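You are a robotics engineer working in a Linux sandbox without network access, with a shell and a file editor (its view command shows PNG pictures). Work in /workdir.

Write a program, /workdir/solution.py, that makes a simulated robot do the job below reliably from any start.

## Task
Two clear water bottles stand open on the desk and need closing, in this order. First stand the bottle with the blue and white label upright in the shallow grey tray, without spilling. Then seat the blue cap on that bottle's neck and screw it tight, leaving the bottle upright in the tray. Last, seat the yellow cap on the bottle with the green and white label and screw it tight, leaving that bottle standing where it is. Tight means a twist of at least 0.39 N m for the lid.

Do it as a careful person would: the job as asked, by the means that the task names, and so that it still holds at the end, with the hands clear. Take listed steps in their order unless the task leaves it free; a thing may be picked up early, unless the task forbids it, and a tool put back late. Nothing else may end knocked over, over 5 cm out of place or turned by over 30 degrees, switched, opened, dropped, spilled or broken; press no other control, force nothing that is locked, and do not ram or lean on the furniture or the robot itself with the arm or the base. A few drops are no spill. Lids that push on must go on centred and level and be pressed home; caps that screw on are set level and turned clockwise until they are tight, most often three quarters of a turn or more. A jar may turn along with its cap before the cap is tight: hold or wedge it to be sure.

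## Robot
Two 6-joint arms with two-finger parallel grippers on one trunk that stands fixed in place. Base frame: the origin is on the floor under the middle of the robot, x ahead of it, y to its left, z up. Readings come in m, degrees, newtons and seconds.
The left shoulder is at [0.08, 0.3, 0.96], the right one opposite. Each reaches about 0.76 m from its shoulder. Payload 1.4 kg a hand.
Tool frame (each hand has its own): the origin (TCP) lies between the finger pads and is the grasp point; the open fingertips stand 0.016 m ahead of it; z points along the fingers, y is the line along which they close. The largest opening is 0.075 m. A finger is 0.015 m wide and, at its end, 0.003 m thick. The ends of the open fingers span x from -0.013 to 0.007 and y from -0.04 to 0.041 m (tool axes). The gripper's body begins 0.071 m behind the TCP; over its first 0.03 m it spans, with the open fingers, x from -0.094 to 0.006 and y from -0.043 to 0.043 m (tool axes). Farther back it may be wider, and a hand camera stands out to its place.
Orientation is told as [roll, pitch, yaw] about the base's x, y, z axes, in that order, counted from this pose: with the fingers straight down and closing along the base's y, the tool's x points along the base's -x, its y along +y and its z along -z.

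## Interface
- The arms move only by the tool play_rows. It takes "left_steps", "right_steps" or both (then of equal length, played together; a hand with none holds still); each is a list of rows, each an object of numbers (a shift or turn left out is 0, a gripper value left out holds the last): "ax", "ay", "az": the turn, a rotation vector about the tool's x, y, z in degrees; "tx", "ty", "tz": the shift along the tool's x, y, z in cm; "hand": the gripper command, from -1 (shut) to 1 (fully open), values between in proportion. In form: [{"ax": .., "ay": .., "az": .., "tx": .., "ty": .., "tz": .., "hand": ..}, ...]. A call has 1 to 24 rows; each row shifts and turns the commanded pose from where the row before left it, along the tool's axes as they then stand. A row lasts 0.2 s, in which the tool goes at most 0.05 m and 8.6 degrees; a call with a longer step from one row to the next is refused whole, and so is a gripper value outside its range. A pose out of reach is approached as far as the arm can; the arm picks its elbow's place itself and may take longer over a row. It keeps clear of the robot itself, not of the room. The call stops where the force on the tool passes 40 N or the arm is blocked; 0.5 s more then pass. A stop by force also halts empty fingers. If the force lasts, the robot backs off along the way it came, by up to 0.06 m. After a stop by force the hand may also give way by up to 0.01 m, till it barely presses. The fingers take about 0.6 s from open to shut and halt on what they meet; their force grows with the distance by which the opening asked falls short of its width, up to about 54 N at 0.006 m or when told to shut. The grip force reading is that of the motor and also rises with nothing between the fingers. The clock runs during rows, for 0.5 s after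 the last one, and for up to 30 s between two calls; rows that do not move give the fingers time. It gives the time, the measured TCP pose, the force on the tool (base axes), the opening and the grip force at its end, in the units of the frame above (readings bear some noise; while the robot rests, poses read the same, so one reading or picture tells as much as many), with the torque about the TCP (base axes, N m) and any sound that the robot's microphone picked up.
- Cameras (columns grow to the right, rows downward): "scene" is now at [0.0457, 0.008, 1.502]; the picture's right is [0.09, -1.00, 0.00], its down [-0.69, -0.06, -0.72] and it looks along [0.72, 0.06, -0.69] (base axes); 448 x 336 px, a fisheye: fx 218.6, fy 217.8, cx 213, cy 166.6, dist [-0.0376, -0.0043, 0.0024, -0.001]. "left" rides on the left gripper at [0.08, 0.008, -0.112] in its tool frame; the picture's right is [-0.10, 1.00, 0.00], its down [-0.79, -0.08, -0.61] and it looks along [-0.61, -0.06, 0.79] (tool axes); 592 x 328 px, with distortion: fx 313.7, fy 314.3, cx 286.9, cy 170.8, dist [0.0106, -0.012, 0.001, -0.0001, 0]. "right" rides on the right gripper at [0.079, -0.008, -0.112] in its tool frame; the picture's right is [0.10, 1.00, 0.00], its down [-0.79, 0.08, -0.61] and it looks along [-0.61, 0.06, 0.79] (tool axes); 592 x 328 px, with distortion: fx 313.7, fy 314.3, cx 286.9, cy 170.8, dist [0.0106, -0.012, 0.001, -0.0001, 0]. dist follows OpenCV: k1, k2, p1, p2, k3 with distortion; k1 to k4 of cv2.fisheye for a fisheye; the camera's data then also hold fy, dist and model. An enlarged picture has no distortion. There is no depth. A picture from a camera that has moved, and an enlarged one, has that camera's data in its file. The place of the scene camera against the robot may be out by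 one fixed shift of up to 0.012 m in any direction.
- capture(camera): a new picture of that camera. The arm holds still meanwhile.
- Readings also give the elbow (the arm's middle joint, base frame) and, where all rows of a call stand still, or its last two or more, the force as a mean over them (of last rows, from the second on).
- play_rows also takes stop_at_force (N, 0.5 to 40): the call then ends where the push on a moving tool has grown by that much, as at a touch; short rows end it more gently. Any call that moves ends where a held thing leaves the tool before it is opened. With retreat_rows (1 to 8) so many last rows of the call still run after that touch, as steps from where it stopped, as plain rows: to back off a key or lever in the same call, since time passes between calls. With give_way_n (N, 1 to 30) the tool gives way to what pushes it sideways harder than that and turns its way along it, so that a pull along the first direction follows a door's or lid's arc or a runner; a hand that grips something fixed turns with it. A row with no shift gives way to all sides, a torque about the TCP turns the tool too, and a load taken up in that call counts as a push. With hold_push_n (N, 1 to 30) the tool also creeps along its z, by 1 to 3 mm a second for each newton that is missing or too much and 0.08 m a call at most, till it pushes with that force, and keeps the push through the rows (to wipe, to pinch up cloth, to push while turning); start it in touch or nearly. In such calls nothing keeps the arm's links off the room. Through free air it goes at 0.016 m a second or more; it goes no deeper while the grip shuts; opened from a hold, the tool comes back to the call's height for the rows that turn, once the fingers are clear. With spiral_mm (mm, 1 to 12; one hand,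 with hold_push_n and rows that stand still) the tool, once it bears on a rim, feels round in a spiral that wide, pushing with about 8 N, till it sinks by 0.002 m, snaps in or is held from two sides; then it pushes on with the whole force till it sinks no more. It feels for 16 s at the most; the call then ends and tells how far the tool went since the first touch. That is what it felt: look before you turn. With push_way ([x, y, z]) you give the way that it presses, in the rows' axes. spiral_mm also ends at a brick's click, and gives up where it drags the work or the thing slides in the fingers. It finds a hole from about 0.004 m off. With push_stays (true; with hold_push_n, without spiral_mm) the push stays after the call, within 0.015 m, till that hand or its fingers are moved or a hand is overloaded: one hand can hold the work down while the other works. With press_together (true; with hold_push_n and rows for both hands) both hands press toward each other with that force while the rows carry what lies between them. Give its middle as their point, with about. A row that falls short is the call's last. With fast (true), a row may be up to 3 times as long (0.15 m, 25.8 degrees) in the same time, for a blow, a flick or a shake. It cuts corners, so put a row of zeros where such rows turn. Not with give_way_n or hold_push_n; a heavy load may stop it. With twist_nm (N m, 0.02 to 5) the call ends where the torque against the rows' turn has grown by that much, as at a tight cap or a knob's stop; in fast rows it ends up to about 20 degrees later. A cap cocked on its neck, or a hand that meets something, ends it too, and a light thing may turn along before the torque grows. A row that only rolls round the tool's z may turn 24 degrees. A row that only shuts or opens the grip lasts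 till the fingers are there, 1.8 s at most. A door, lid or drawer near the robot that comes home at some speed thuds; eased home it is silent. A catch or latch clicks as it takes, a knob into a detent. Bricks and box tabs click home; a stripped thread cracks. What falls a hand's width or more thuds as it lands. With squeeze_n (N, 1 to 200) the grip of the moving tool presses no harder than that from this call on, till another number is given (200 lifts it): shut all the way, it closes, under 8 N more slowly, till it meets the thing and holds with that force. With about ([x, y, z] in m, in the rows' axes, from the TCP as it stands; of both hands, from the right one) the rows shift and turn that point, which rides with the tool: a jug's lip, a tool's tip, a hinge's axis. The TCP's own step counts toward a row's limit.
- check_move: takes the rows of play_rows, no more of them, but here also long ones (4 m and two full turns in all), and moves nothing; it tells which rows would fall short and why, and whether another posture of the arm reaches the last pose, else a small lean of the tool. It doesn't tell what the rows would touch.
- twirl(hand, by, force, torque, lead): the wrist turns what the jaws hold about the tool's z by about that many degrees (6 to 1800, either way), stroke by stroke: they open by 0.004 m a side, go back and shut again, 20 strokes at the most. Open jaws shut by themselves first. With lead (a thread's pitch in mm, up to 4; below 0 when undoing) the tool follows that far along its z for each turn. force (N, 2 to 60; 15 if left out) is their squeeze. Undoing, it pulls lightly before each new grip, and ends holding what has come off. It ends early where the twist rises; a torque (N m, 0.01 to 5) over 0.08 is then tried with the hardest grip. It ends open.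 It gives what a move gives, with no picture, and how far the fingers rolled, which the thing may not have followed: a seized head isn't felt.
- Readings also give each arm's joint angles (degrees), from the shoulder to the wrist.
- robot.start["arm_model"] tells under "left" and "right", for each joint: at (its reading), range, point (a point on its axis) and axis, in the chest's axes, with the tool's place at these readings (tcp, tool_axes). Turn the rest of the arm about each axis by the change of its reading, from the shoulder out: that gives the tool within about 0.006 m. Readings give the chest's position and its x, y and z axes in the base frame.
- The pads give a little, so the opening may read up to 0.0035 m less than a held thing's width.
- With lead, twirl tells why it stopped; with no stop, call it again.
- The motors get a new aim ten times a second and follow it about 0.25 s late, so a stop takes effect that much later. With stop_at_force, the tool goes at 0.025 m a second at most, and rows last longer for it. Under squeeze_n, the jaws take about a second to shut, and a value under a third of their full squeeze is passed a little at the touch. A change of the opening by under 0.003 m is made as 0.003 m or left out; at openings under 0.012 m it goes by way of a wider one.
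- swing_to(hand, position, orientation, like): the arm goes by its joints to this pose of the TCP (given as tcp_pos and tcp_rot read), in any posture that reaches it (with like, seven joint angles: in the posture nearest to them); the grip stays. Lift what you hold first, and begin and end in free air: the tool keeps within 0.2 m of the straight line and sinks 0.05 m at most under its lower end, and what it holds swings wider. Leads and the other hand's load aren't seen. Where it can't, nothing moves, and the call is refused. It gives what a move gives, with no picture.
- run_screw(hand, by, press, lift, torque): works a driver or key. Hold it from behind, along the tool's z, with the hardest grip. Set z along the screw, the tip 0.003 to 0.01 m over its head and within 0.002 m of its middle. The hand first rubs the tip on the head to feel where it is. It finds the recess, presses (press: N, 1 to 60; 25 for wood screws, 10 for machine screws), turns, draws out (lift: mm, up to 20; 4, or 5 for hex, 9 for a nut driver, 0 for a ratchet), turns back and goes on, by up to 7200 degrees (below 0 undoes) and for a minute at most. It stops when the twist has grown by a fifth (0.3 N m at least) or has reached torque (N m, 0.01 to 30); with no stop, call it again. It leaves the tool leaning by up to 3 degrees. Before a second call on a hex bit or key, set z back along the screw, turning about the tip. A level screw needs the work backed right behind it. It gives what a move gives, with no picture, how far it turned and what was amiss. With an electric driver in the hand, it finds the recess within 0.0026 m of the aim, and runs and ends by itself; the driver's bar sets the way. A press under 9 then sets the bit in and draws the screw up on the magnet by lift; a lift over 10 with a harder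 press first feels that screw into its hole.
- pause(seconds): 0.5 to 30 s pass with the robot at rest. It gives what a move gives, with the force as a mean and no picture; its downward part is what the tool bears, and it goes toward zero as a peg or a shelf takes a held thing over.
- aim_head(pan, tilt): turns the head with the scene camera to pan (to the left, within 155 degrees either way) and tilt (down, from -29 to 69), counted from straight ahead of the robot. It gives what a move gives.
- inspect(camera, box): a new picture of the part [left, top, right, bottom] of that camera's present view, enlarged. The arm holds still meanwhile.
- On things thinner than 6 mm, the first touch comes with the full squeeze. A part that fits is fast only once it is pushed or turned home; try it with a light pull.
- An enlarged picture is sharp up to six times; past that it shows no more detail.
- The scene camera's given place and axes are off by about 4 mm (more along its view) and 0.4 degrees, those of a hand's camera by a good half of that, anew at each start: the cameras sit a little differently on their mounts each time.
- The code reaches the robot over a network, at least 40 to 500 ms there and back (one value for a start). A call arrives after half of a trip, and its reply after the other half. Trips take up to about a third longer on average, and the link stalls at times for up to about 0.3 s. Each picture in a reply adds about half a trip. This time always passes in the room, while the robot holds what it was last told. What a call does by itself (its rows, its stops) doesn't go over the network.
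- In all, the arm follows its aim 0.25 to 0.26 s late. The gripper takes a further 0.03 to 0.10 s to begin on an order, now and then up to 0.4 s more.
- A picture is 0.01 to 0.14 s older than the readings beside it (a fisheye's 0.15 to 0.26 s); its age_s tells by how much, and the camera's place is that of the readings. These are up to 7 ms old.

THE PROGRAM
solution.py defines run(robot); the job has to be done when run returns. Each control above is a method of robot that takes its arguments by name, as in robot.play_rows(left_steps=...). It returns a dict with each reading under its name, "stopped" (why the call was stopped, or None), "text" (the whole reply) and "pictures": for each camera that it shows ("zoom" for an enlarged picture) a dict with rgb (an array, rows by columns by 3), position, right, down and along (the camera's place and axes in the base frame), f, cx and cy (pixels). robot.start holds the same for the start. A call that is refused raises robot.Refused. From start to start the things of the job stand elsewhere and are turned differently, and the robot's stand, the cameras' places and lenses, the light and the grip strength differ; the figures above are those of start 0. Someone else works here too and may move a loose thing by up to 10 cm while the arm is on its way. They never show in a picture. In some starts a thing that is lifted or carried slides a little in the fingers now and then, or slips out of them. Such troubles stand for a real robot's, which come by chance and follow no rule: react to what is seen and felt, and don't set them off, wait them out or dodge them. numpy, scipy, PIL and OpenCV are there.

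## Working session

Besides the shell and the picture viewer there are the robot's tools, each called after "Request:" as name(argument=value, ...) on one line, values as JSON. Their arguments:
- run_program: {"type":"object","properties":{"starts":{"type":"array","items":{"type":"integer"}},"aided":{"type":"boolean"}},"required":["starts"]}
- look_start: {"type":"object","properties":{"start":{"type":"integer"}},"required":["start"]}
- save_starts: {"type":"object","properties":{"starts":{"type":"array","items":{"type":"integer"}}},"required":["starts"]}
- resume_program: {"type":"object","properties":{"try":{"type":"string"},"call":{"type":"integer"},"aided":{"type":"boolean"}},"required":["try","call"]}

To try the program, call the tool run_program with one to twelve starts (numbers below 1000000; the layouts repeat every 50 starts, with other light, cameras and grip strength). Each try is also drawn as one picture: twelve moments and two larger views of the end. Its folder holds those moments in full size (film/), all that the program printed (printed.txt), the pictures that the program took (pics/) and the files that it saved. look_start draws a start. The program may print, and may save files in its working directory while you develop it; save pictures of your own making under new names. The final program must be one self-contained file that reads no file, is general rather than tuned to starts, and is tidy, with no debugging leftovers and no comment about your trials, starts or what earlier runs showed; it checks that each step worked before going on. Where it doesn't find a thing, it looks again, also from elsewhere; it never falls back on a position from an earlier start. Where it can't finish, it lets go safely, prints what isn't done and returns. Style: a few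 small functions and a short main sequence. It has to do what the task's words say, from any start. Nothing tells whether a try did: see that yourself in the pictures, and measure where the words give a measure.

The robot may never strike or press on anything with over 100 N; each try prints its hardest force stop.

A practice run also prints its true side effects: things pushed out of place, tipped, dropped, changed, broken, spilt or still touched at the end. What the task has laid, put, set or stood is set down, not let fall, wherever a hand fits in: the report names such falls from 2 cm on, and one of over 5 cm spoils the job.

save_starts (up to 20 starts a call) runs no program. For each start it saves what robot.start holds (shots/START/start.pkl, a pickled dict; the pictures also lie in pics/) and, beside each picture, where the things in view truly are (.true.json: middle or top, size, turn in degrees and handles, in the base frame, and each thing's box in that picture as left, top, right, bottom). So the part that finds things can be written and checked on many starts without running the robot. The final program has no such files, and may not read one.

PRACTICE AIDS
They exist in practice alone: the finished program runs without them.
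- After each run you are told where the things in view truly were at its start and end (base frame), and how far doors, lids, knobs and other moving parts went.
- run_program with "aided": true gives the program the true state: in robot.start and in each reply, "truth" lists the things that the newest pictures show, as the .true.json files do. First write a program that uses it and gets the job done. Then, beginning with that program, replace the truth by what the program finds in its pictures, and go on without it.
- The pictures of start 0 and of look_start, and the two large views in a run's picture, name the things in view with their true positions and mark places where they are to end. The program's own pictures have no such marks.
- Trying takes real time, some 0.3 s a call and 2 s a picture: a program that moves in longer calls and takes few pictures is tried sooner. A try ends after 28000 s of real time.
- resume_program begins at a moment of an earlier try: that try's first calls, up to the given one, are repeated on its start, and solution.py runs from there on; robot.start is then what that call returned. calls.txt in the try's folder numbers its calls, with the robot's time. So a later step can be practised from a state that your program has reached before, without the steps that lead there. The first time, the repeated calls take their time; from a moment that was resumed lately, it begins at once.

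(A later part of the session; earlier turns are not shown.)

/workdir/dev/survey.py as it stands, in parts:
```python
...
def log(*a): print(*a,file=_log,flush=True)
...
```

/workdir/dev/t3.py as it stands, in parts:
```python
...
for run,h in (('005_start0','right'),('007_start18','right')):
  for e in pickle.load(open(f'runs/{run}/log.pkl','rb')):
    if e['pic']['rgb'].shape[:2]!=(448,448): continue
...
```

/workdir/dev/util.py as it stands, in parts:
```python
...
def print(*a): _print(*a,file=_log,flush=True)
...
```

Request:
run_program(starts=[1,4,5,7,12,25], aided=true)

```text
start 1: the program ran to its end; ended at 93 s after 55 calls; force stops 0; side effects: water bottle/cap is still touched; picture: runs/010_start1/film.png
truly, at the start (base frame, m): water bottle middle [0.494, -0.066, 0.866], turned 19.0 degrees; grey battery tray top [0.43, -0.16, 0.763], turned 0.0 degrees; water bottle middle [0.398, 0.071, 0.866], turned 153.0 degrees; lid middle [0.53, -0.24, 0.766], turned -90.0 degrees; grey battery tray middle [0.43, -0.16, 0.766], turned 0.0 degrees; lid middle [0.53, 0.23, 0.766], turned -90.0 degrees; soldering iron middle [0.711, -0.205, 0.799], turned -90.0 degrees; green practice board middle [0.645, -0.085, 0.774], turned -90.0 degrees; steel board holder middle [0.645, -0.085, 0.767], turned -90.0 degrees; soldering iron rest middle [0.71, -0.19, 0.783], turned -90.0 degrees; transistor bag middle [0.657, 0.5, 0.765]; test button middle [0.676, 0.088, 0.78], slid to -0.0 (shut 0.0, open 0.002); yellow battery tester middle [0.695, 0.105, 0.774], turned -94.0 degrees; experiment board middle [0.75, 0.31, 0.78], turned -87.0 degrees; top desk drawer middle [0.535, -0.569, 0.618], slid to 0.0 (shut 0.0, open 0.36); kitchen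 scale tare button middle [0.674, -0.575, 0.779], slid to -0.0 (shut 0.0, open 0.002)
truly, at the end (base frame, m): water bottle middle [0.494, -0.066, 0.866], turned 19.0 degrees; grey battery tray top [0.43, -0.16, 0.763], turned 0.0 degrees; water bottle middle [0.398, 0.071, 0.866], turned 153.0 degrees; lid middle [0.4, 0.068, 0.989], turned -145.0 degrees; grey battery tray middle [0.43, -0.16, 0.766], turned 0.0 degrees; green practice board middle [0.645, -0.085, 0.774], turned -90.0 degrees; steel board holder middle [0.645, -0.085, 0.767], turned -90.0 degrees; yellow battery tester middle [0.695, 0.105, 0.774], turned -94.0 degrees
truly, parts that move: test button slides from 0 (shut) to 2 (open) mm: -0 at the start, -0 to -0 on the way, -0 at the end; top desk drawer slides from 0 (shut) to 360 (open) mm: 0 at the start, 0 to 0 on the way, 0 at the end; kitchen scale tare button slides from 0 (shut) to 2 (open) mm: -0 at the start, -0 to -0 on the way, -0 at the end; second bay contact spring slides from 0 (shut) to 2 (open) mm: -0 at the start, -0 to -0 on the way, -0 at the end; yellow propeller turns from 0 (shut) to 360 (open) degrees: -0 at the start, -0 to -0 on the way, -0 at the end; yellow bell button slides from 0 (shut) to 2 (open) mm: -0 at the start, -0 to -0 on the way, -0 at the end; motor switch slides from 0 (shut) to 12 (open) mm: 0 at the start, 0 to 0 on the way, 0 at the end; board power switch slides from 0 (shut) to 12 (open) mm: 0 at the start, 0 to 0 on the way, 0 at the end

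start 4: the program ran to its end; ended at 89 s after 59 calls; force stops 0; side effects: water bottle/cap is still touched; picture: runs/010_start4/film.png
truly, at the start (base frame, m): water bottle middle [0.633, 0.148, 0.866], turned 75.0 degrees; grey battery tray top [0.48, -0.11, 0.763], turned 0.0 degrees; water bottle middle [0.505, 0.327, 0.866], turned -41.0 degrees; grey battery tray middle [0.48, -0.11, 0.766], turned 0.0 degrees; lid middle [0.58, -0.19, 0.766], turned -90.0 degrees; lid middle [0.58, 0.28, 0.766], turned -90.0 degrees; soldering iron middle [0.761, -0.155, 0.799], turned -90.0 degrees; top desk drawer middle [0.585, -0.519, 0.618], slid to 0.0 (shut 0.0, open 0.36); empty white reel middle [0.635, -0.595, 0.772], turned -70.0 degrees; soldering iron rest middle [0.76, -0.14, 0.783], turned -90.0 degrees; green practice board middle [0.695, -0.035, 0.774], turned -90.0 degrees; steel board holder middle [0.695, -0.035, 0.767], turned -90.0 degrees
truly, at the end (base frame, m): water bottle middle [0.633, 0.148, 0.866], turned 75.0 degrees; grey battery tray top [0.48, -0.11, 0.763], turned 0.0 degrees; water bottle middle [0.504, 0.328, 0.866], turned -40.0 degrees; lid middle [0.502, 0.327, 0.981], turned -114.0 degrees; servo dial middle [0.752, 0.37, 0.79], turned to 0.0 degrees (shut 0.0, open 180.0); yellow bell button middle [0.752, 0.323, 0.779], slid to -0.0 (shut 0.0, open 0.002); motor switch middle [0.743, 0.419, 0.782], slid to 0.0 (shut 0.0, open 0.012); board power switch middle [0.741, 0.457, 0.782], slid to 0.0 (shut 0.0, open 0.012); test button middle [0.726, 0.138, 0.78], slid to -0.0 (shut 0.0, open 0.002); yellow battery tester middle [0.745, 0.155, 0.774], turned -94.0 degrees; experiment board middle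 [0.8, 0.36, 0.78], turned -87.0 degrees; transistor bag middle [0.707, 0.55, 0.765]; yellow propeller middle [0.85, 0.27, 0.806], turned to -0.0 degrees (shut 0.0, open 360.0); servo arm middle [0.855, 0.335, 0.798], turned to 0.0 degrees (shut 0.0, open 180.0); blue nine volt battery middle [0.847, 0.461, 0.801], turned -87.0 degrees; grey battery tray middle [0.48, -0.11, 0.766], turned 0.0 degrees
truly, parts that move: top desk drawer slides from 0 (shut) to 360 (open) mm: 0 at the start, 0 to 0 on the way, 0 at the end; test button slides from 0 (shut) to 2 (open) mm: -0 at the start, -0 to -0 on the way, -0 at the end; servo dial turns from 0 (shut) to 180 (open) degrees: 0 at the start, 0 to 0 on the way, 0 at the end; motor switch slides from 0 (shut) to 12 (open) mm: 0 at the start, 0 to 0 on the way, 0 at the end; board power switch slides from 0 (shut) to 12 (open) mm: 0 at the start, 0 to 0 on the way, 0 at the end; enter key slides from 0 (shut) to 2 (open) mm: -0 at the start, -0 to -0 on the way, -0 at the end; yellow propeller turns from 0 (shut) to 360 (open) degrees: -0 at the start, -0 to -0 on the way, -0 at the end; yellow bell button slides from 0 (shut) to 2 (open) mm: -0 at the start, -0 to -0 on the way, -0 at the end

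start 5: the program ran to its end; ended at 84 s after 58 calls; force stops 0; side effects: water bottle/cap is still touched; water bottle/cap does not stay where it was left; picture: runs/010_start5/film.png
truly, at the start (base frame, m): water bottle middle [0.519, 0.035, 0.866], turned 66.0 degrees; grey battery tray top [0.43, -0.16, 0.763], turned 0.0 degrees; water bottle middle [0.422, 0.062, 0.866], turned 104.0 degrees; lid middle [0.53, -0.24, 0.766], turned -90.0 degrees; grey battery tray middle [0.43, -0.16, 0.766], turned 0.0 degrees; lid middle [0.53, 0.23, 0.766], turned -90.0 degrees; yellow bell button middle [0.702, 0.273, 0.779], slid to -0.0 (shut 0.0, open 0.002); soldering iron middle [0.711, -0.205, 0.799], turned -90.0 degrees; green practice board middle [0.645, -0.085, 0.774], turned -90.0 degrees; steel board holder middle [0.645, -0.085, 0.767], turned -90.0 degrees; soldering iron rest middle [0.71, -0.19, 0.783], turned -90.0 degrees; test button middle [0.676, 0.088, 0.78], slid to -0.0 (shut 0.0, open 0.002); experiment board middle [0.75, 0.31, 0.78], turned -87.0 degrees; yellow battery tester middle [0.695, 0.105, 0.774], turned -94.0 degrees; top desk drawer middle [0.535, -0.569, 0.618], slid to 0.0 (shut 0.0, open 0.36); kitchen scale tare button middle [0.674, -0.575, 0.779], slid to -0.0 (shut 0.0, open 0.002)
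truly, at the end (base frame, m): water bottle middle [0.519, 0.035, 0.866], turned 66.0 degrees; grey battery tray top [0.43, -0.16, 0.763], turned 0.0 degrees; water bottle middle [0.422, 0.062, 0.866], turned 104.0 degrees; lid middle [0.424, 0.056, 0.995], turned -142.0 degrees; grey battery tray middle [0.43, -0.16, 0.766], turned 0.0 degrees; green practice board middle [0.645, -0.085, 0.774], turned -90.0 degrees; steel board holder middle [0.645, -0.085, 0.767], turned -90.0 degrees; soldering iron middle [0.711, -0.205, 0.799], turned -90.0 degrees; lid middle [0.53, -0.24, 0.766], turned -90.0 degrees; soldering iron rest middle [0.71, -0.19, 0.783], turned -90.0 degrees; white battery charger middle [0.77, -0.035, 0.777], turned -88.0 degrees; spray head middle [0.895, -0.145, 0.883], slid to -0.0 (shut 0.0, open 0.005)
truly, parts that move: yellow bell button slides from 0 (shut) to 2 (open) mm: -0 at the start, -0 to -0 on the way, -0 at the end; test button slides from 0 (shut) to 2 (open) mm: -0 at the start, -0 to -0 on the way, -0 at the end; top desk drawer slides from 0 (shut) to 360 (open) mm: 0 at the start, 0 to 0 on the way, 0 at the end; kitchen scale tare button slides from 0 (shut) to 2 (open) mm: -0 at the start, -0 to -0 on the way, -0 at the end; yellow propeller turns from 0 (shut) to 360 (open) degrees: -0 at the start, -0 to -0 on the way, -0 at the end; servo dial turns from 0 (shut) to 180 (open) degrees: 0 at the start, 0 to 0 on the way, 0 at the end; spray head slides from 0 (shut) to 5 (open) mm: -0 at the start, -0 to -0 on the way, -0 at the end; motor switch slides from 0 (shut) to 12 (open) mm: 0 at the start, 0 to 0 on the way, 0 at the end

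start 7: the program ran to its end; ended at 90 s after 59 calls; force stops 0; side effects: water bottle/cap is still touched; picture: runs/010_start7/film.png
truly, at the start (base frame, m): water bottle middle [0.505, 0.068, 0.866], turned 39.0 degrees; grey battery tray top [0.43, -0.11, 0.763], turned 0.0 degrees; water bottle middle [0.457, 0.325, 0.866], turned -19.0 degrees; lid middle [0.53, -0.19, 0.766], turned -90.0 degrees; grey battery tray middle [0.43, -0.11, 0.766], turned 0.0 degrees; lid middle [0.53, 0.28, 0.766], turned -90.0 degrees; soldering iron middle [0.711, -0.155, 0.799], turned -90.0 degrees; empty white reel middle [0.585, -0.595, 0.772], turned -70.0 degrees; soldering iron rest middle [0.71, -0.14, 0.783], turned -90.0 degrees; top desk drawer middle [0.535, -0.519, 0.618], slid to 0.0 (shut 0.0, open 0.36); green practice board middle [0.645, -0.035, 0.774], turned -90.0 degrees; steel board holder middle [0.645, -0.035, 0.767], turned -90.0 degrees; test button middle [0.676, 0.138, 0.78], slid to -0.0 (shut 0.0, open 0.002); kitchen scale middle [0.76, -0.47, 0.769], turned -90.0 degrees; yellow battery tester middle [0.695, 0.155, 0.774], turned -94.0 degrees; soldering iron lead middle [0.823, -0.284, 0.766]
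truly, at the end (base frame, m): water bottle middle [0.505, 0.068, 0.866], turned 39.0 degrees; grey battery tray top [0.43, -0.11, 0.763], turned 0.0 degrees; water bottle middle [0.457, 0.325, 0.866], turned -20.0 degrees; lid middle [0.457, 0.324, 0.989], turned -120.0 degrees; servo dial middle [0.702, 0.37, 0.79], turned to 0.0 degrees (shut 0.0, open 180.0); yellow bell button middle [0.702, 0.323, 0.779], slid to -0.0 (shut 0.0, open 0.002); motor switch middle [0.693, 0.419, 0.782], slid to 0.0 (shut 0.0, open 0.012); board power switch middle [0.691, 0.457, 0.782], slid to 0.0 (shut 0.0, open 0.012); test button middle [0.676, 0.138, 0.78], slid to -0.0 (shut 0.0, open 0.002); yellow battery tester middle [0.695, 0.155, 0.774], turned -94.0 degrees; experiment board middle [0.75, 0.36, 0.78], turned -87.0 degrees; transistor bag middle [0.657, 0.55, 0.765]; yellow propeller middle [0.8, 0.27, 0.806], turned to -0.0 degrees (shut 0.0, open 360.0); lid middle [0.53, -0.19, 0.766], turned -90.0 degrees; servo arm middle [0.805, 0.335, 0.798], turned to 0.0 degrees (shut 0.0, open 180.0); grey battery tray middle [0.43, -0.11, 0.766], turned 0.0 degrees
truly, parts that move: top desk drawer slides from 0 (shut) to 360 (open) mm: 0 at the start, 0 to 0 on the way, 0 at the end; test button slides from 0 (shut) to 2 (open) mm: -0 at the start, -0 to -0 on the way, -0 at the end; servo dial turns from 0 (shut) to 180 (open) degrees: 0 at the start, 0 to 0 on the way, 0 at the end; motor switch slides from 0 (shut) to 12 (open) mm: 0 at the start, 0 to 0 on the way, 0 at the end; board power switch slides from 0 (shut) to 12 (open) mm: 0 at the start, 0 to 0 on the way, 0 at the end; enter key slides from 0 (shut) to 2 (open) mm: -0 at the start, -0 to -0 on the way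, -0 at the end; yellow bell button slides from 0 (shut) to 2 (open) mm: -0 at the start, -0 to -0 on the way, -0 at the end; yellow propeller turns from 0 (shut) to 360 (open) degrees: -0 at the start, -0 to -0 on the way, -0 at the end

start 12: the program ran to its end; ended at 87 s after 59 calls; force stops 0; side effects: water bottle/cap is still touched; picture: runs/010_start12/film.png
truly, at the start (base frame, m): water bottle middle [0.53, 0.104, 0.866], turned 22.0 degrees; grey battery tray top [0.43, -0.16, 0.763], turned 0.0 degrees; water bottle middle [0.41, 0.178, 0.866], turned 123.0 degrees; lid middle [0.53, -0.24, 0.766], turned -90.0 degrees; lid middle [0.53, 0.23, 0.766], turned -90.0 degrees; grey battery tray middle [0.43, -0.16, 0.766], turned 0.0 degrees; yellow bell button middle [0.702, 0.273, 0.779], slid to -0.0 (shut 0.0, open 0.002); soldering iron middle [0.711, -0.205, 0.799], turned -90.0 degrees; green practice board middle [0.645, -0.085, 0.774], turned -90.0 degrees; transistor bag middle [0.657, 0.5, 0.765]; steel board holder middle [0.645, -0.085, 0.767], turned -90.0 degrees; soldering iron rest middle [0.71, -0.19, 0.783], turned -90.0 degrees; test button middle [0.676, 0.088, 0.78], slid to -0.0 (shut 0.0, open 0.002); experiment board middle [0.75, 0.31, 0.78], turned -87.0 degrees; yellow battery tester middle [0.695, 0.105, 0.774], turned -94.0 degrees; top desk drawer middle [0.535, -0.569, 0.618], slid to 0.0 (shut 0.0, open 0.36)
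truly, at the end (base frame, m): water bottle middle [0.53, 0.104, 0.866], turned 22.0 degrees; grey battery tray top [0.43, -0.16, 0.763], turned 0.0 degrees; water bottle middle [0.41, 0.178, 0.866], turned 123.0 degrees; lid middle [0.411, 0.18, 0.982], turned -42.0 degrees; tester contact spring middle [0.671, 0.132, 0.785], slid to -0.0 (shut 0.0, open 0.002); test button middle [0.676, 0.088, 0.78], slid to -0.0 (shut 0.0, open 0.002); grey battery tray middle [0.43, -0.16, 0.766], turned 0.0 degrees; lid middle [0.53, -0.24, 0.766], turned -90.0 degrees; yellow battery tester middle [0.695, 0.105, 0.774], turned -94.0 degrees; yellow bell button middle [0.702, 0.273, 0.779], slid to -0.0 (shut 0.0, open 0.002); green practice board middle [0.645, -0.085, 0.774], turned -90.0 degrees; steel board holder middle [0.645, -0.085, 0.767], turned -90.0 degrees; experiment board middle [0.75, 0.31, 0.78], turned -87.0 degrees; first bay contact spring middle [0.726, -0.02, 0.791], slid to -0.0 (shut 0.0, open 0.002); yellow propeller middle [0.8, 0.22, 0.806], turned to -0.0 degrees (shut 0.0, open 360.0)
truly, parts that move: yellow bell button slides from 0 (shut) to 2 (open) mm: -0 at the start, -0 to -0 on the way, -0 at the end; test button slides from 0 (shut) to 2 (open) mm: -0 at the start, -0 to -0 on the way, -0 at the end; top desk drawer slides from 0 (shut) to 360 (open) mm: 0 at the start, 0 to 0 on the way, 0 at the end; yellow propeller turns from 0 (shut) to 360 (open) degrees: -0 at the start, -0 to -0 on the way, -0 at the end; tester contact spring slides from 0 (shut) to 2 (open) mm: -0 at the start, -0 to -0 on the way, -0 at the end; servo dial turns from 0 (shut) to 180 (open) degrees: 0 at the start, 0 to 0 on the way, 0 at the end; motor switch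 slides from 0 (shut) to 12 (open) mm: 0 at the start, 0 to 0 on the way, 0 at the end; board power switch slides from 0 (shut) to 12 (open) mm: 0 at the start, 0 to 0 on the way, 0 at the end

start 25: the program ran to its end; ended at 94 s after 56 calls; force stops 0; side effects: water bottle/cap is still touched; picture: runs/010_start25/film.png
truly, at the start (base frame, m): water bottle middle [0.532, -0.059, 0.866], turned 57.0 degrees; grey battery tray top [0.43, -0.16, 0.763], turned 0.0 degrees; water bottle middle [0.498, 0.084, 0.866], turned -78.0 degrees; lid middle [0.53, -0.24, 0.766], turned -90.0 degrees; grey battery tray middle [0.43, -0.16, 0.766], turned 0.0 degrees; lid middle [0.53, 0.23, 0.766], turned -90.0 degrees; yellow bell button middle [0.702, 0.273, 0.779], slid to -0.0 (shut 0.0, open 0.002); soldering iron middle [0.711, -0.205, 0.799], turned -90.0 degrees; transistor bag middle [0.657, 0.5, 0.765]; soldering iron rest middle [0.71, -0.19, 0.783], turned -90.0 degrees; yellow battery tester middle [0.695, 0.105, 0.774], turned -94.0 degrees; experiment board middle [0.75, 0.31, 0.78], turned -87.0 degrees; top desk drawer middle [0.535, -0.569, 0.618], slid to 0.0 (shut 0.0, open 0.36); blue nine volt battery middle [0.797, 0.411, 0.801], turned -87.0 degrees; kitchen scale middle [0.76, -0.52, 0.769], turned -90.0 degrees; soldering iron lead middle [0.823, -0.334, 0.766]
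truly, at the end (base frame, m): water bottle middle [0.532, -0.059, 0.866], turned 57.0 degrees; grey battery tray top [0.43, -0.16, 0.763], turned 0.0 degrees; water bottle middle [0.501, 0.085, 0.866], turned -86.0 degrees; lid middle [0.5, 0.086, 0.98], turned -93.0 degrees; yellow battery tester middle [0.695, 0.105, 0.774], turned -94.0 degrees; green practice board middle [0.645, -0.085, 0.774], turned -90.0 degrees; steel board holder middle [0.645, -0.085, 0.767], turned -90.0 degrees; first bay contact spring middle [0.726, -0.02, 0.791], slid to -0.0 (shut 0.0, open 0.002); second bay contact spring middle [0.727, -0.054, 0.791], slid to -0.0 (shut 0.0, open 0.002); grey battery tray middle [0.43, -0.16, 0.766], turned 0.0 degrees; white battery charger middle [0.77, -0.035, 0.777], turned -88.0 degrees; lid middle [0.53, -0.24, 0.766], turned -90.0 degrees; experiment board middle [0.75, 0.31, 0.78], turned -87.0 degrees; soldering iron rest middle [0.71, -0.19, 0.783], turned -90.0 degrees; soldering iron middle [0.711, -0.205, 0.799], turned -90.0 degrees
truly, parts that move: yellow bell button slides from 0 (shut) to 2 (open) mm: -0 at the start, -0 to -0 on the way, -0 at the end; top desk drawer slides from 0 (shut) to 360 (open) mm: 0 at the start, 0 to 0 on the way, 0 at the end; test button slides from 0 (shut) to 2 (open) mm: -0 at the start, -0 to -0 on the way, -0 at the end; second bay contact spring slides from 0 (shut) to 2 (open) mm: -0 at the start, -0 to -0 on the way, -0 at the end; yellow propeller turns from 0 (shut) to 360 (open) degrees: -0 at the start, -0 to -0 on the way, -0 at the end; servo dial turns from 0 (shut) to 180 (open) degrees: 0 at the start, 0 to 0 on the way, 0 at the end; motor switch slides from 0 (shut) to 12 (open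) mm: 0 at the start, 0 to 0 on the way, 0 at the end; first bay contact spring slides from 0 (shut) to 2 (open) mm: -0 at the start, -0 to -0 on the way, -0 at the end
```

```bash
cd /workdir; for s in 1 4 5 7 12 25; do echo "== $s"; python3 - <<E
import re
for l in open('runs/010_start$s/log.txt'):
    l=re.sub(r'-?\d+\.\d+',lambda m:'%.1f'%float(m.group()),l.strip()); l=re.sub(r' +',' ',l)
    if l.startswith(('hover','held','touch','arrive','0.')) or l=='None': print(l[:130])
E
done
```

```text
== 1
arrive [-3.1 -0.4 -4.6 ]
arrive [-0.7 -0.4 0.2 ]
arrive [ 1.0 0.2 25.1]
touch [-0.0 -0.2 -0.2] [1.4, 0.1, -0.5]
0.0
held [-1.7 1.0 11.7] 1
hover 30 miss [ 0.3 -0.7 -0.2] true-neck [ 1. -1. -2.] in tool [-0.6 -0.2 12.8 ] tilt 0 yaw -86.0
hover 0 miss [0.2 0.6 0.4] true-neck [ 1. -1. -1.] in tool [-1.5 -0.9 13.0 ] tilt 1 yaw -115.0
hover -30 miss [ 0.7 -0.9 -1.4] true-neck [ 2. -3. -2.] in tool [-2.7 0.2 12.9] tilt 2 yaw -145.0
== 4
arrive [-0.1 0.2 1.8 ]
arrive [ 0.4 -0.7 3.7 ]
arrive [-2.4 0.5 22.9]
touch [2.9 0.0 8.1] [-1.9, 0.1, -0.3]
0.0
held [ 7.2 -0.1 16.8] 0
hover 30 miss [ 0.3 0.5 -0.5] true-neck [-4. 0. -7.] in tool [ 6.0 1.9 14.0] tilt 2 yaw -54.0
hover 0 miss [0.0 0.1 2.4] true-neck [-4. 0. -5.] in tool [ 6.6 0.2 14.7] tilt 0 yaw -84.0
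hover -30 miss [-0.3 -0.8 -1.9] true-neck [ -3. 0. -10.] in tool [ 5.8 -0.4 16.1 ] tilt 2 yaw -114.0
== 5
arrive [-0.4 -0.2 -0.3 ]
arrive [-18.1 -71.1 15.4 ]
arrive [ 0.8 0.2 25.1]
touch [-2.1 0.5 -4.7] [-0.2, 0.3, 0.2]
0.0
held [-5.4 -1.3 8.7] 1
hover 30 miss [ 1.1 -0.0 0.1] true-neck [ 2. -6. 5.] in tool [-4.8 -5.9 7.7] tilt 1 yaw -83.0
hover 0 miss [-0.4 -0.5 0.1] true-neck [ 1. -7. 5.] in tool [-7.7 -4.7 9.7] tilt 1 yaw -112.0
hover -30 miss [0.8 0.9 1.6] true-neck [ 2. -6. 4.] in tool [-8.0 -2.0 12.8] tilt 3 yaw -142.0
== 7
arrive [ 0.8 -0.8 0.2 ]
arrive [ 0.7 -0.4 3.2 ]
arrive [-3.0 -0.3 23.8]
touch [-1.5 0.5 3.3] [-0.1, -0.3, 1.2]
0.0
held [ 0.9 1.8 15.2] 1
hover 30 miss [-0.2 -0.1 0.1] true-neck [ 2. 2. -5.] in tool [-0.6 0.4 16.8] tilt 1 yaw -60.0
hover 0 miss [ 0.1 0.7 -2.0] true-neck [ 2. 0. -6.] in tool [-0.2 -0.8 15.3] tilt 0 yaw -90.0
hover -30 miss [-0.1 -0.3 0.1] true-neck [ 0. -1. -2.] in tool [-0.3 -0.7 12.9] tilt 1 yaw -120.0
== 12
arrive [ 0.9 -0.1 0.4 ]
arrive [-0.6 0.1 -0.5 ]
arrive [-2.1 -0.3 19.3]
touch [-0.5 0.2 2.8] [0.3, -0.2, 0.9]
0.0
held [ 1.2 -0.4 14.5] 1
hover 30 miss [ 1.3 -0.6 0.1] true-neck [ 4. 6. -10.] in tool [ 1.7 6.1 21.4 ] tilt 4 yaw 18.0
hover 0 miss [ 0.5 0.3 -0.3] true-neck [ 2. 4. -11.] in tool [ 4.9 4.0 19.8] tilt 4 yaw -12.0
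hover -30 miss [ 0.2 0.4 -0.4] true-neck [ 1. 2. -9.] in tool [ 4.5 1.7 17.6] tilt 3 yaw -42.0
== 25
arrive [0.5 0.3 0.2 ]
arrive [-0.6 0.2 0.5 ]
arrive [ 0.9 1.4 25.9]
touch [-0.6 0.8 6.9] [6.6, 0.8, 0.8]
0.0
held [-0.0 -0.4 18.7] 1
hover 30 miss [ 2.5 -0.7 3.7] true-neck [ 8. 7. -10.] in tool [ 2.0 7.5 25.6] tilt 5 yaw -34.0
hover 0 miss [ 0.4 -1.0 2.7] true-neck [ 5. 3. -10.] in tool [ 4.6 5.5 22.7] tilt 3 yaw -64.0
hover -30 miss [ 0.5 0.5 -0.5] true-neck [ 2. 2. -11.] in tool [ 5.4 2.2 19.3] tilt 1 yaw -93.0
```

```bash
cd /workdir; cat > dev/show.py <<'E'
import sys,pickle,cv2,numpy as np
# show.py tags scale cols runs...
tags=sys.argv[1].split(','); sc=float(sys.argv[2]); cols=int(sys.argv[3]); ims=[]
for r in sys.argv[4:]:
    L=pickle.load(open(r+'/log.pkl','rb'))
    for t in tags:
        t,*k=t.split(':'); es=[e for e in L if e['tag']==t]
        for e in ([es[int(k[0])]] if k else es):
            im=cv2.resize(e['pic']['rgb'][:,:,::-1],None,fx=sc,fy=sc,interpolation=cv2.INTER_AREA)
            cv2.putText(im,r.split('_')[-1]+' '+t,(3,12),0,.4,(0,255,0)); ims.append(im)
h=max(i.shape[0] for i in ims);w=max(i.shape[1] for i in ims)
W=np.zeros((h*((len(ims)+cols-1)//cols),w*cols,3),np.uint8)
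for k,i in enumerate(ims): W[h*(k//cols):h*(k//cols)+i.shape[0],w*(k%cols):w*(k%cols)+i.shape[1]]=i
cv2.imwrite('/workdir/m.png',W)
E
python3 dev/show.py tileL,zblue,zgreen 0.7 6 runs/010_start{1,4,5,7,12,25}; cp m.png m1.png;  python3 dev/show.py zpreblue,zpregreen,zprecap,zhover:1 0.65 4 runs/010_start{1,4,5,7,12,25}
```

```text
(no output)
```

View /workdir/m1.png

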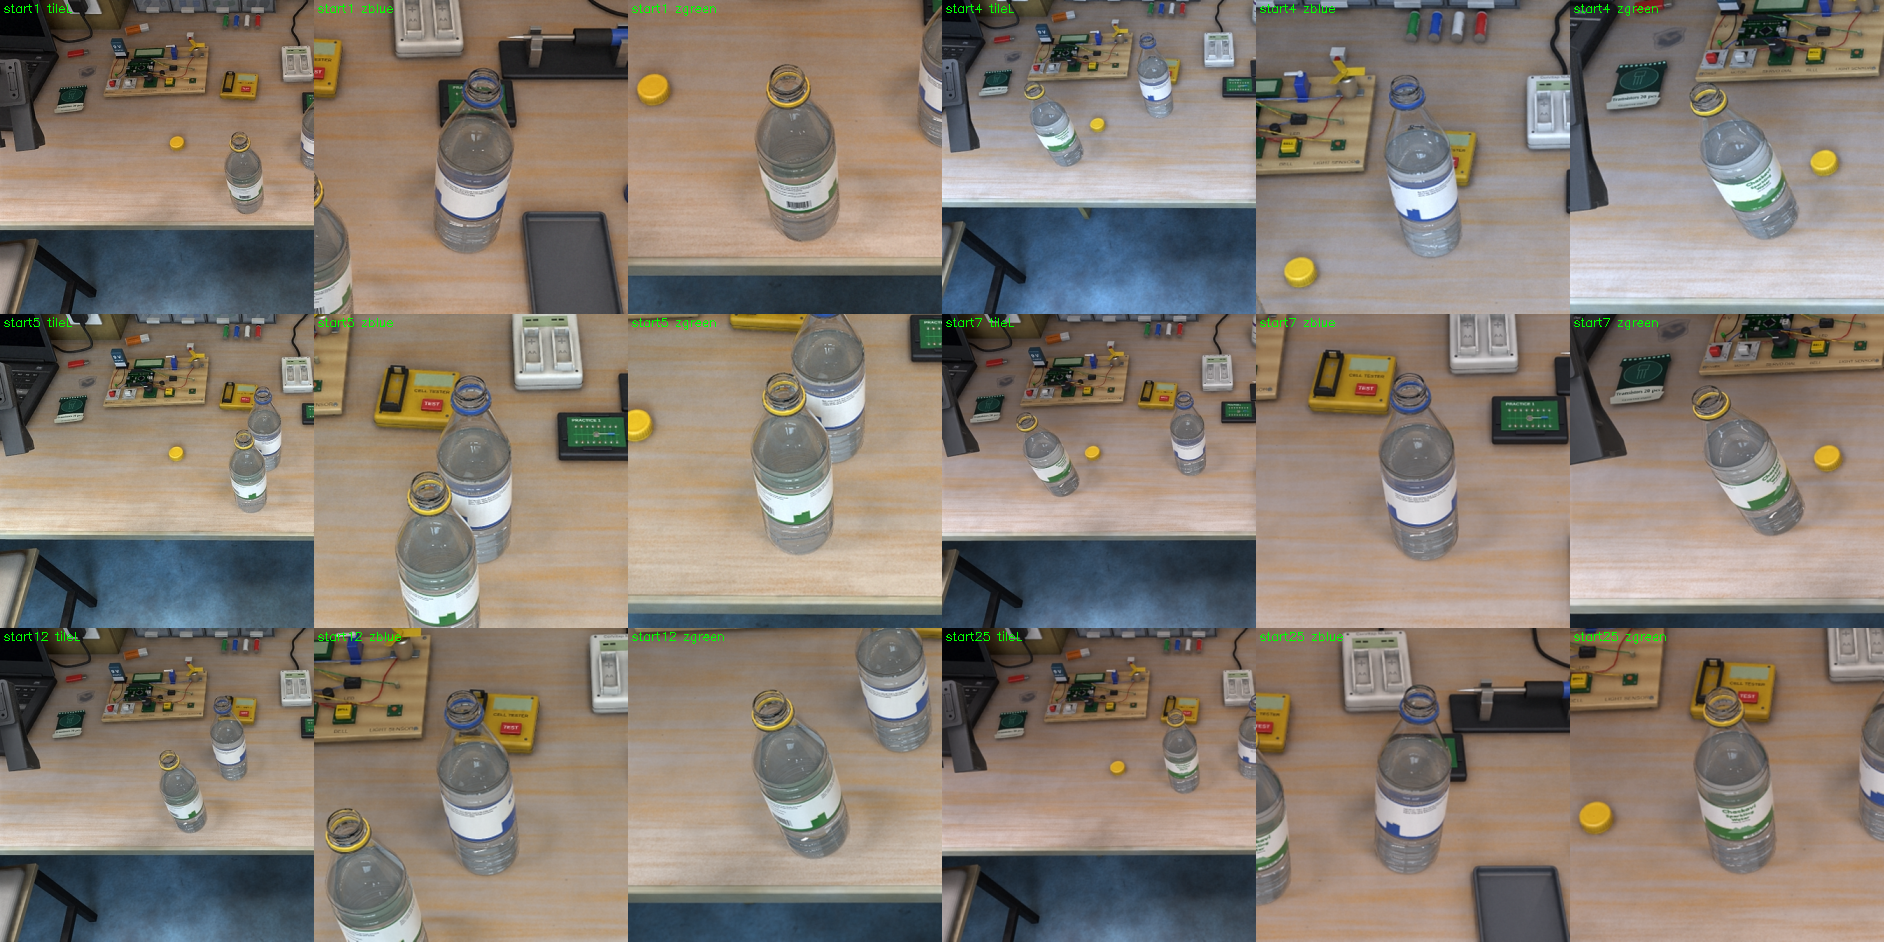

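View /workdir/m.png

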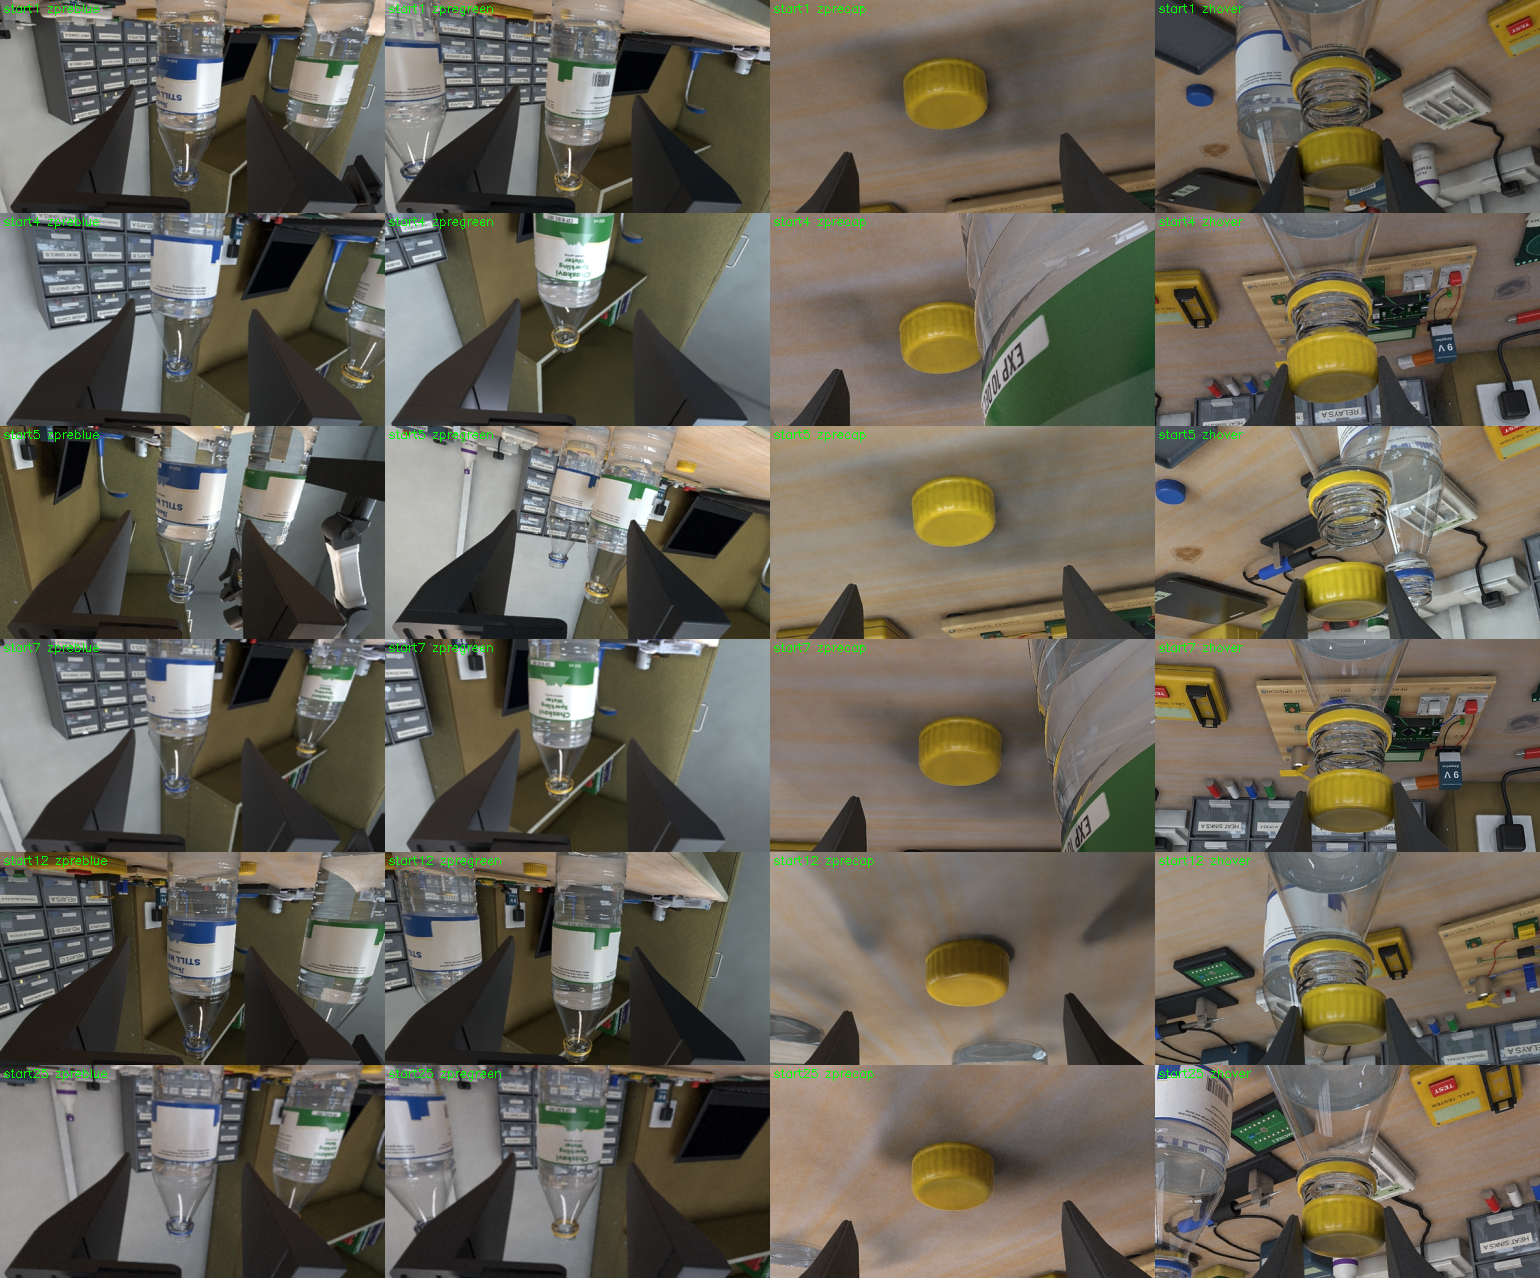

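```bash
cd /workdir; python3 - <<'E'
import pickle,cv2,numpy as np
def get(s,t,k=0): return [e for e in pickle.load(open(f'runs/010_start{s}/log.pkl','rb')) if e['tag']==t][k]['pic']
a=get(5,'zhover',1); b=get(4,'zpreblue'); c=get(7,'zhover',0)
print(a['f'],b['f'])
f=lambda im,s: cv2.resize(im[:,:,::-1],None,fx=s,fy=s,interpolation=cv2.INTER_CUBIC)
A=f(a['rgb'][30:310,200:400],2.3);B=f(b['rgb'][0:280,200:380],2.3);C=f(c['rgb'][48:328,200:400],2.3)
cv2.imwrite('m.png',np.hstack([A,B,C])[::-1,::-1])
E
```

```text
645.0 344.3
```

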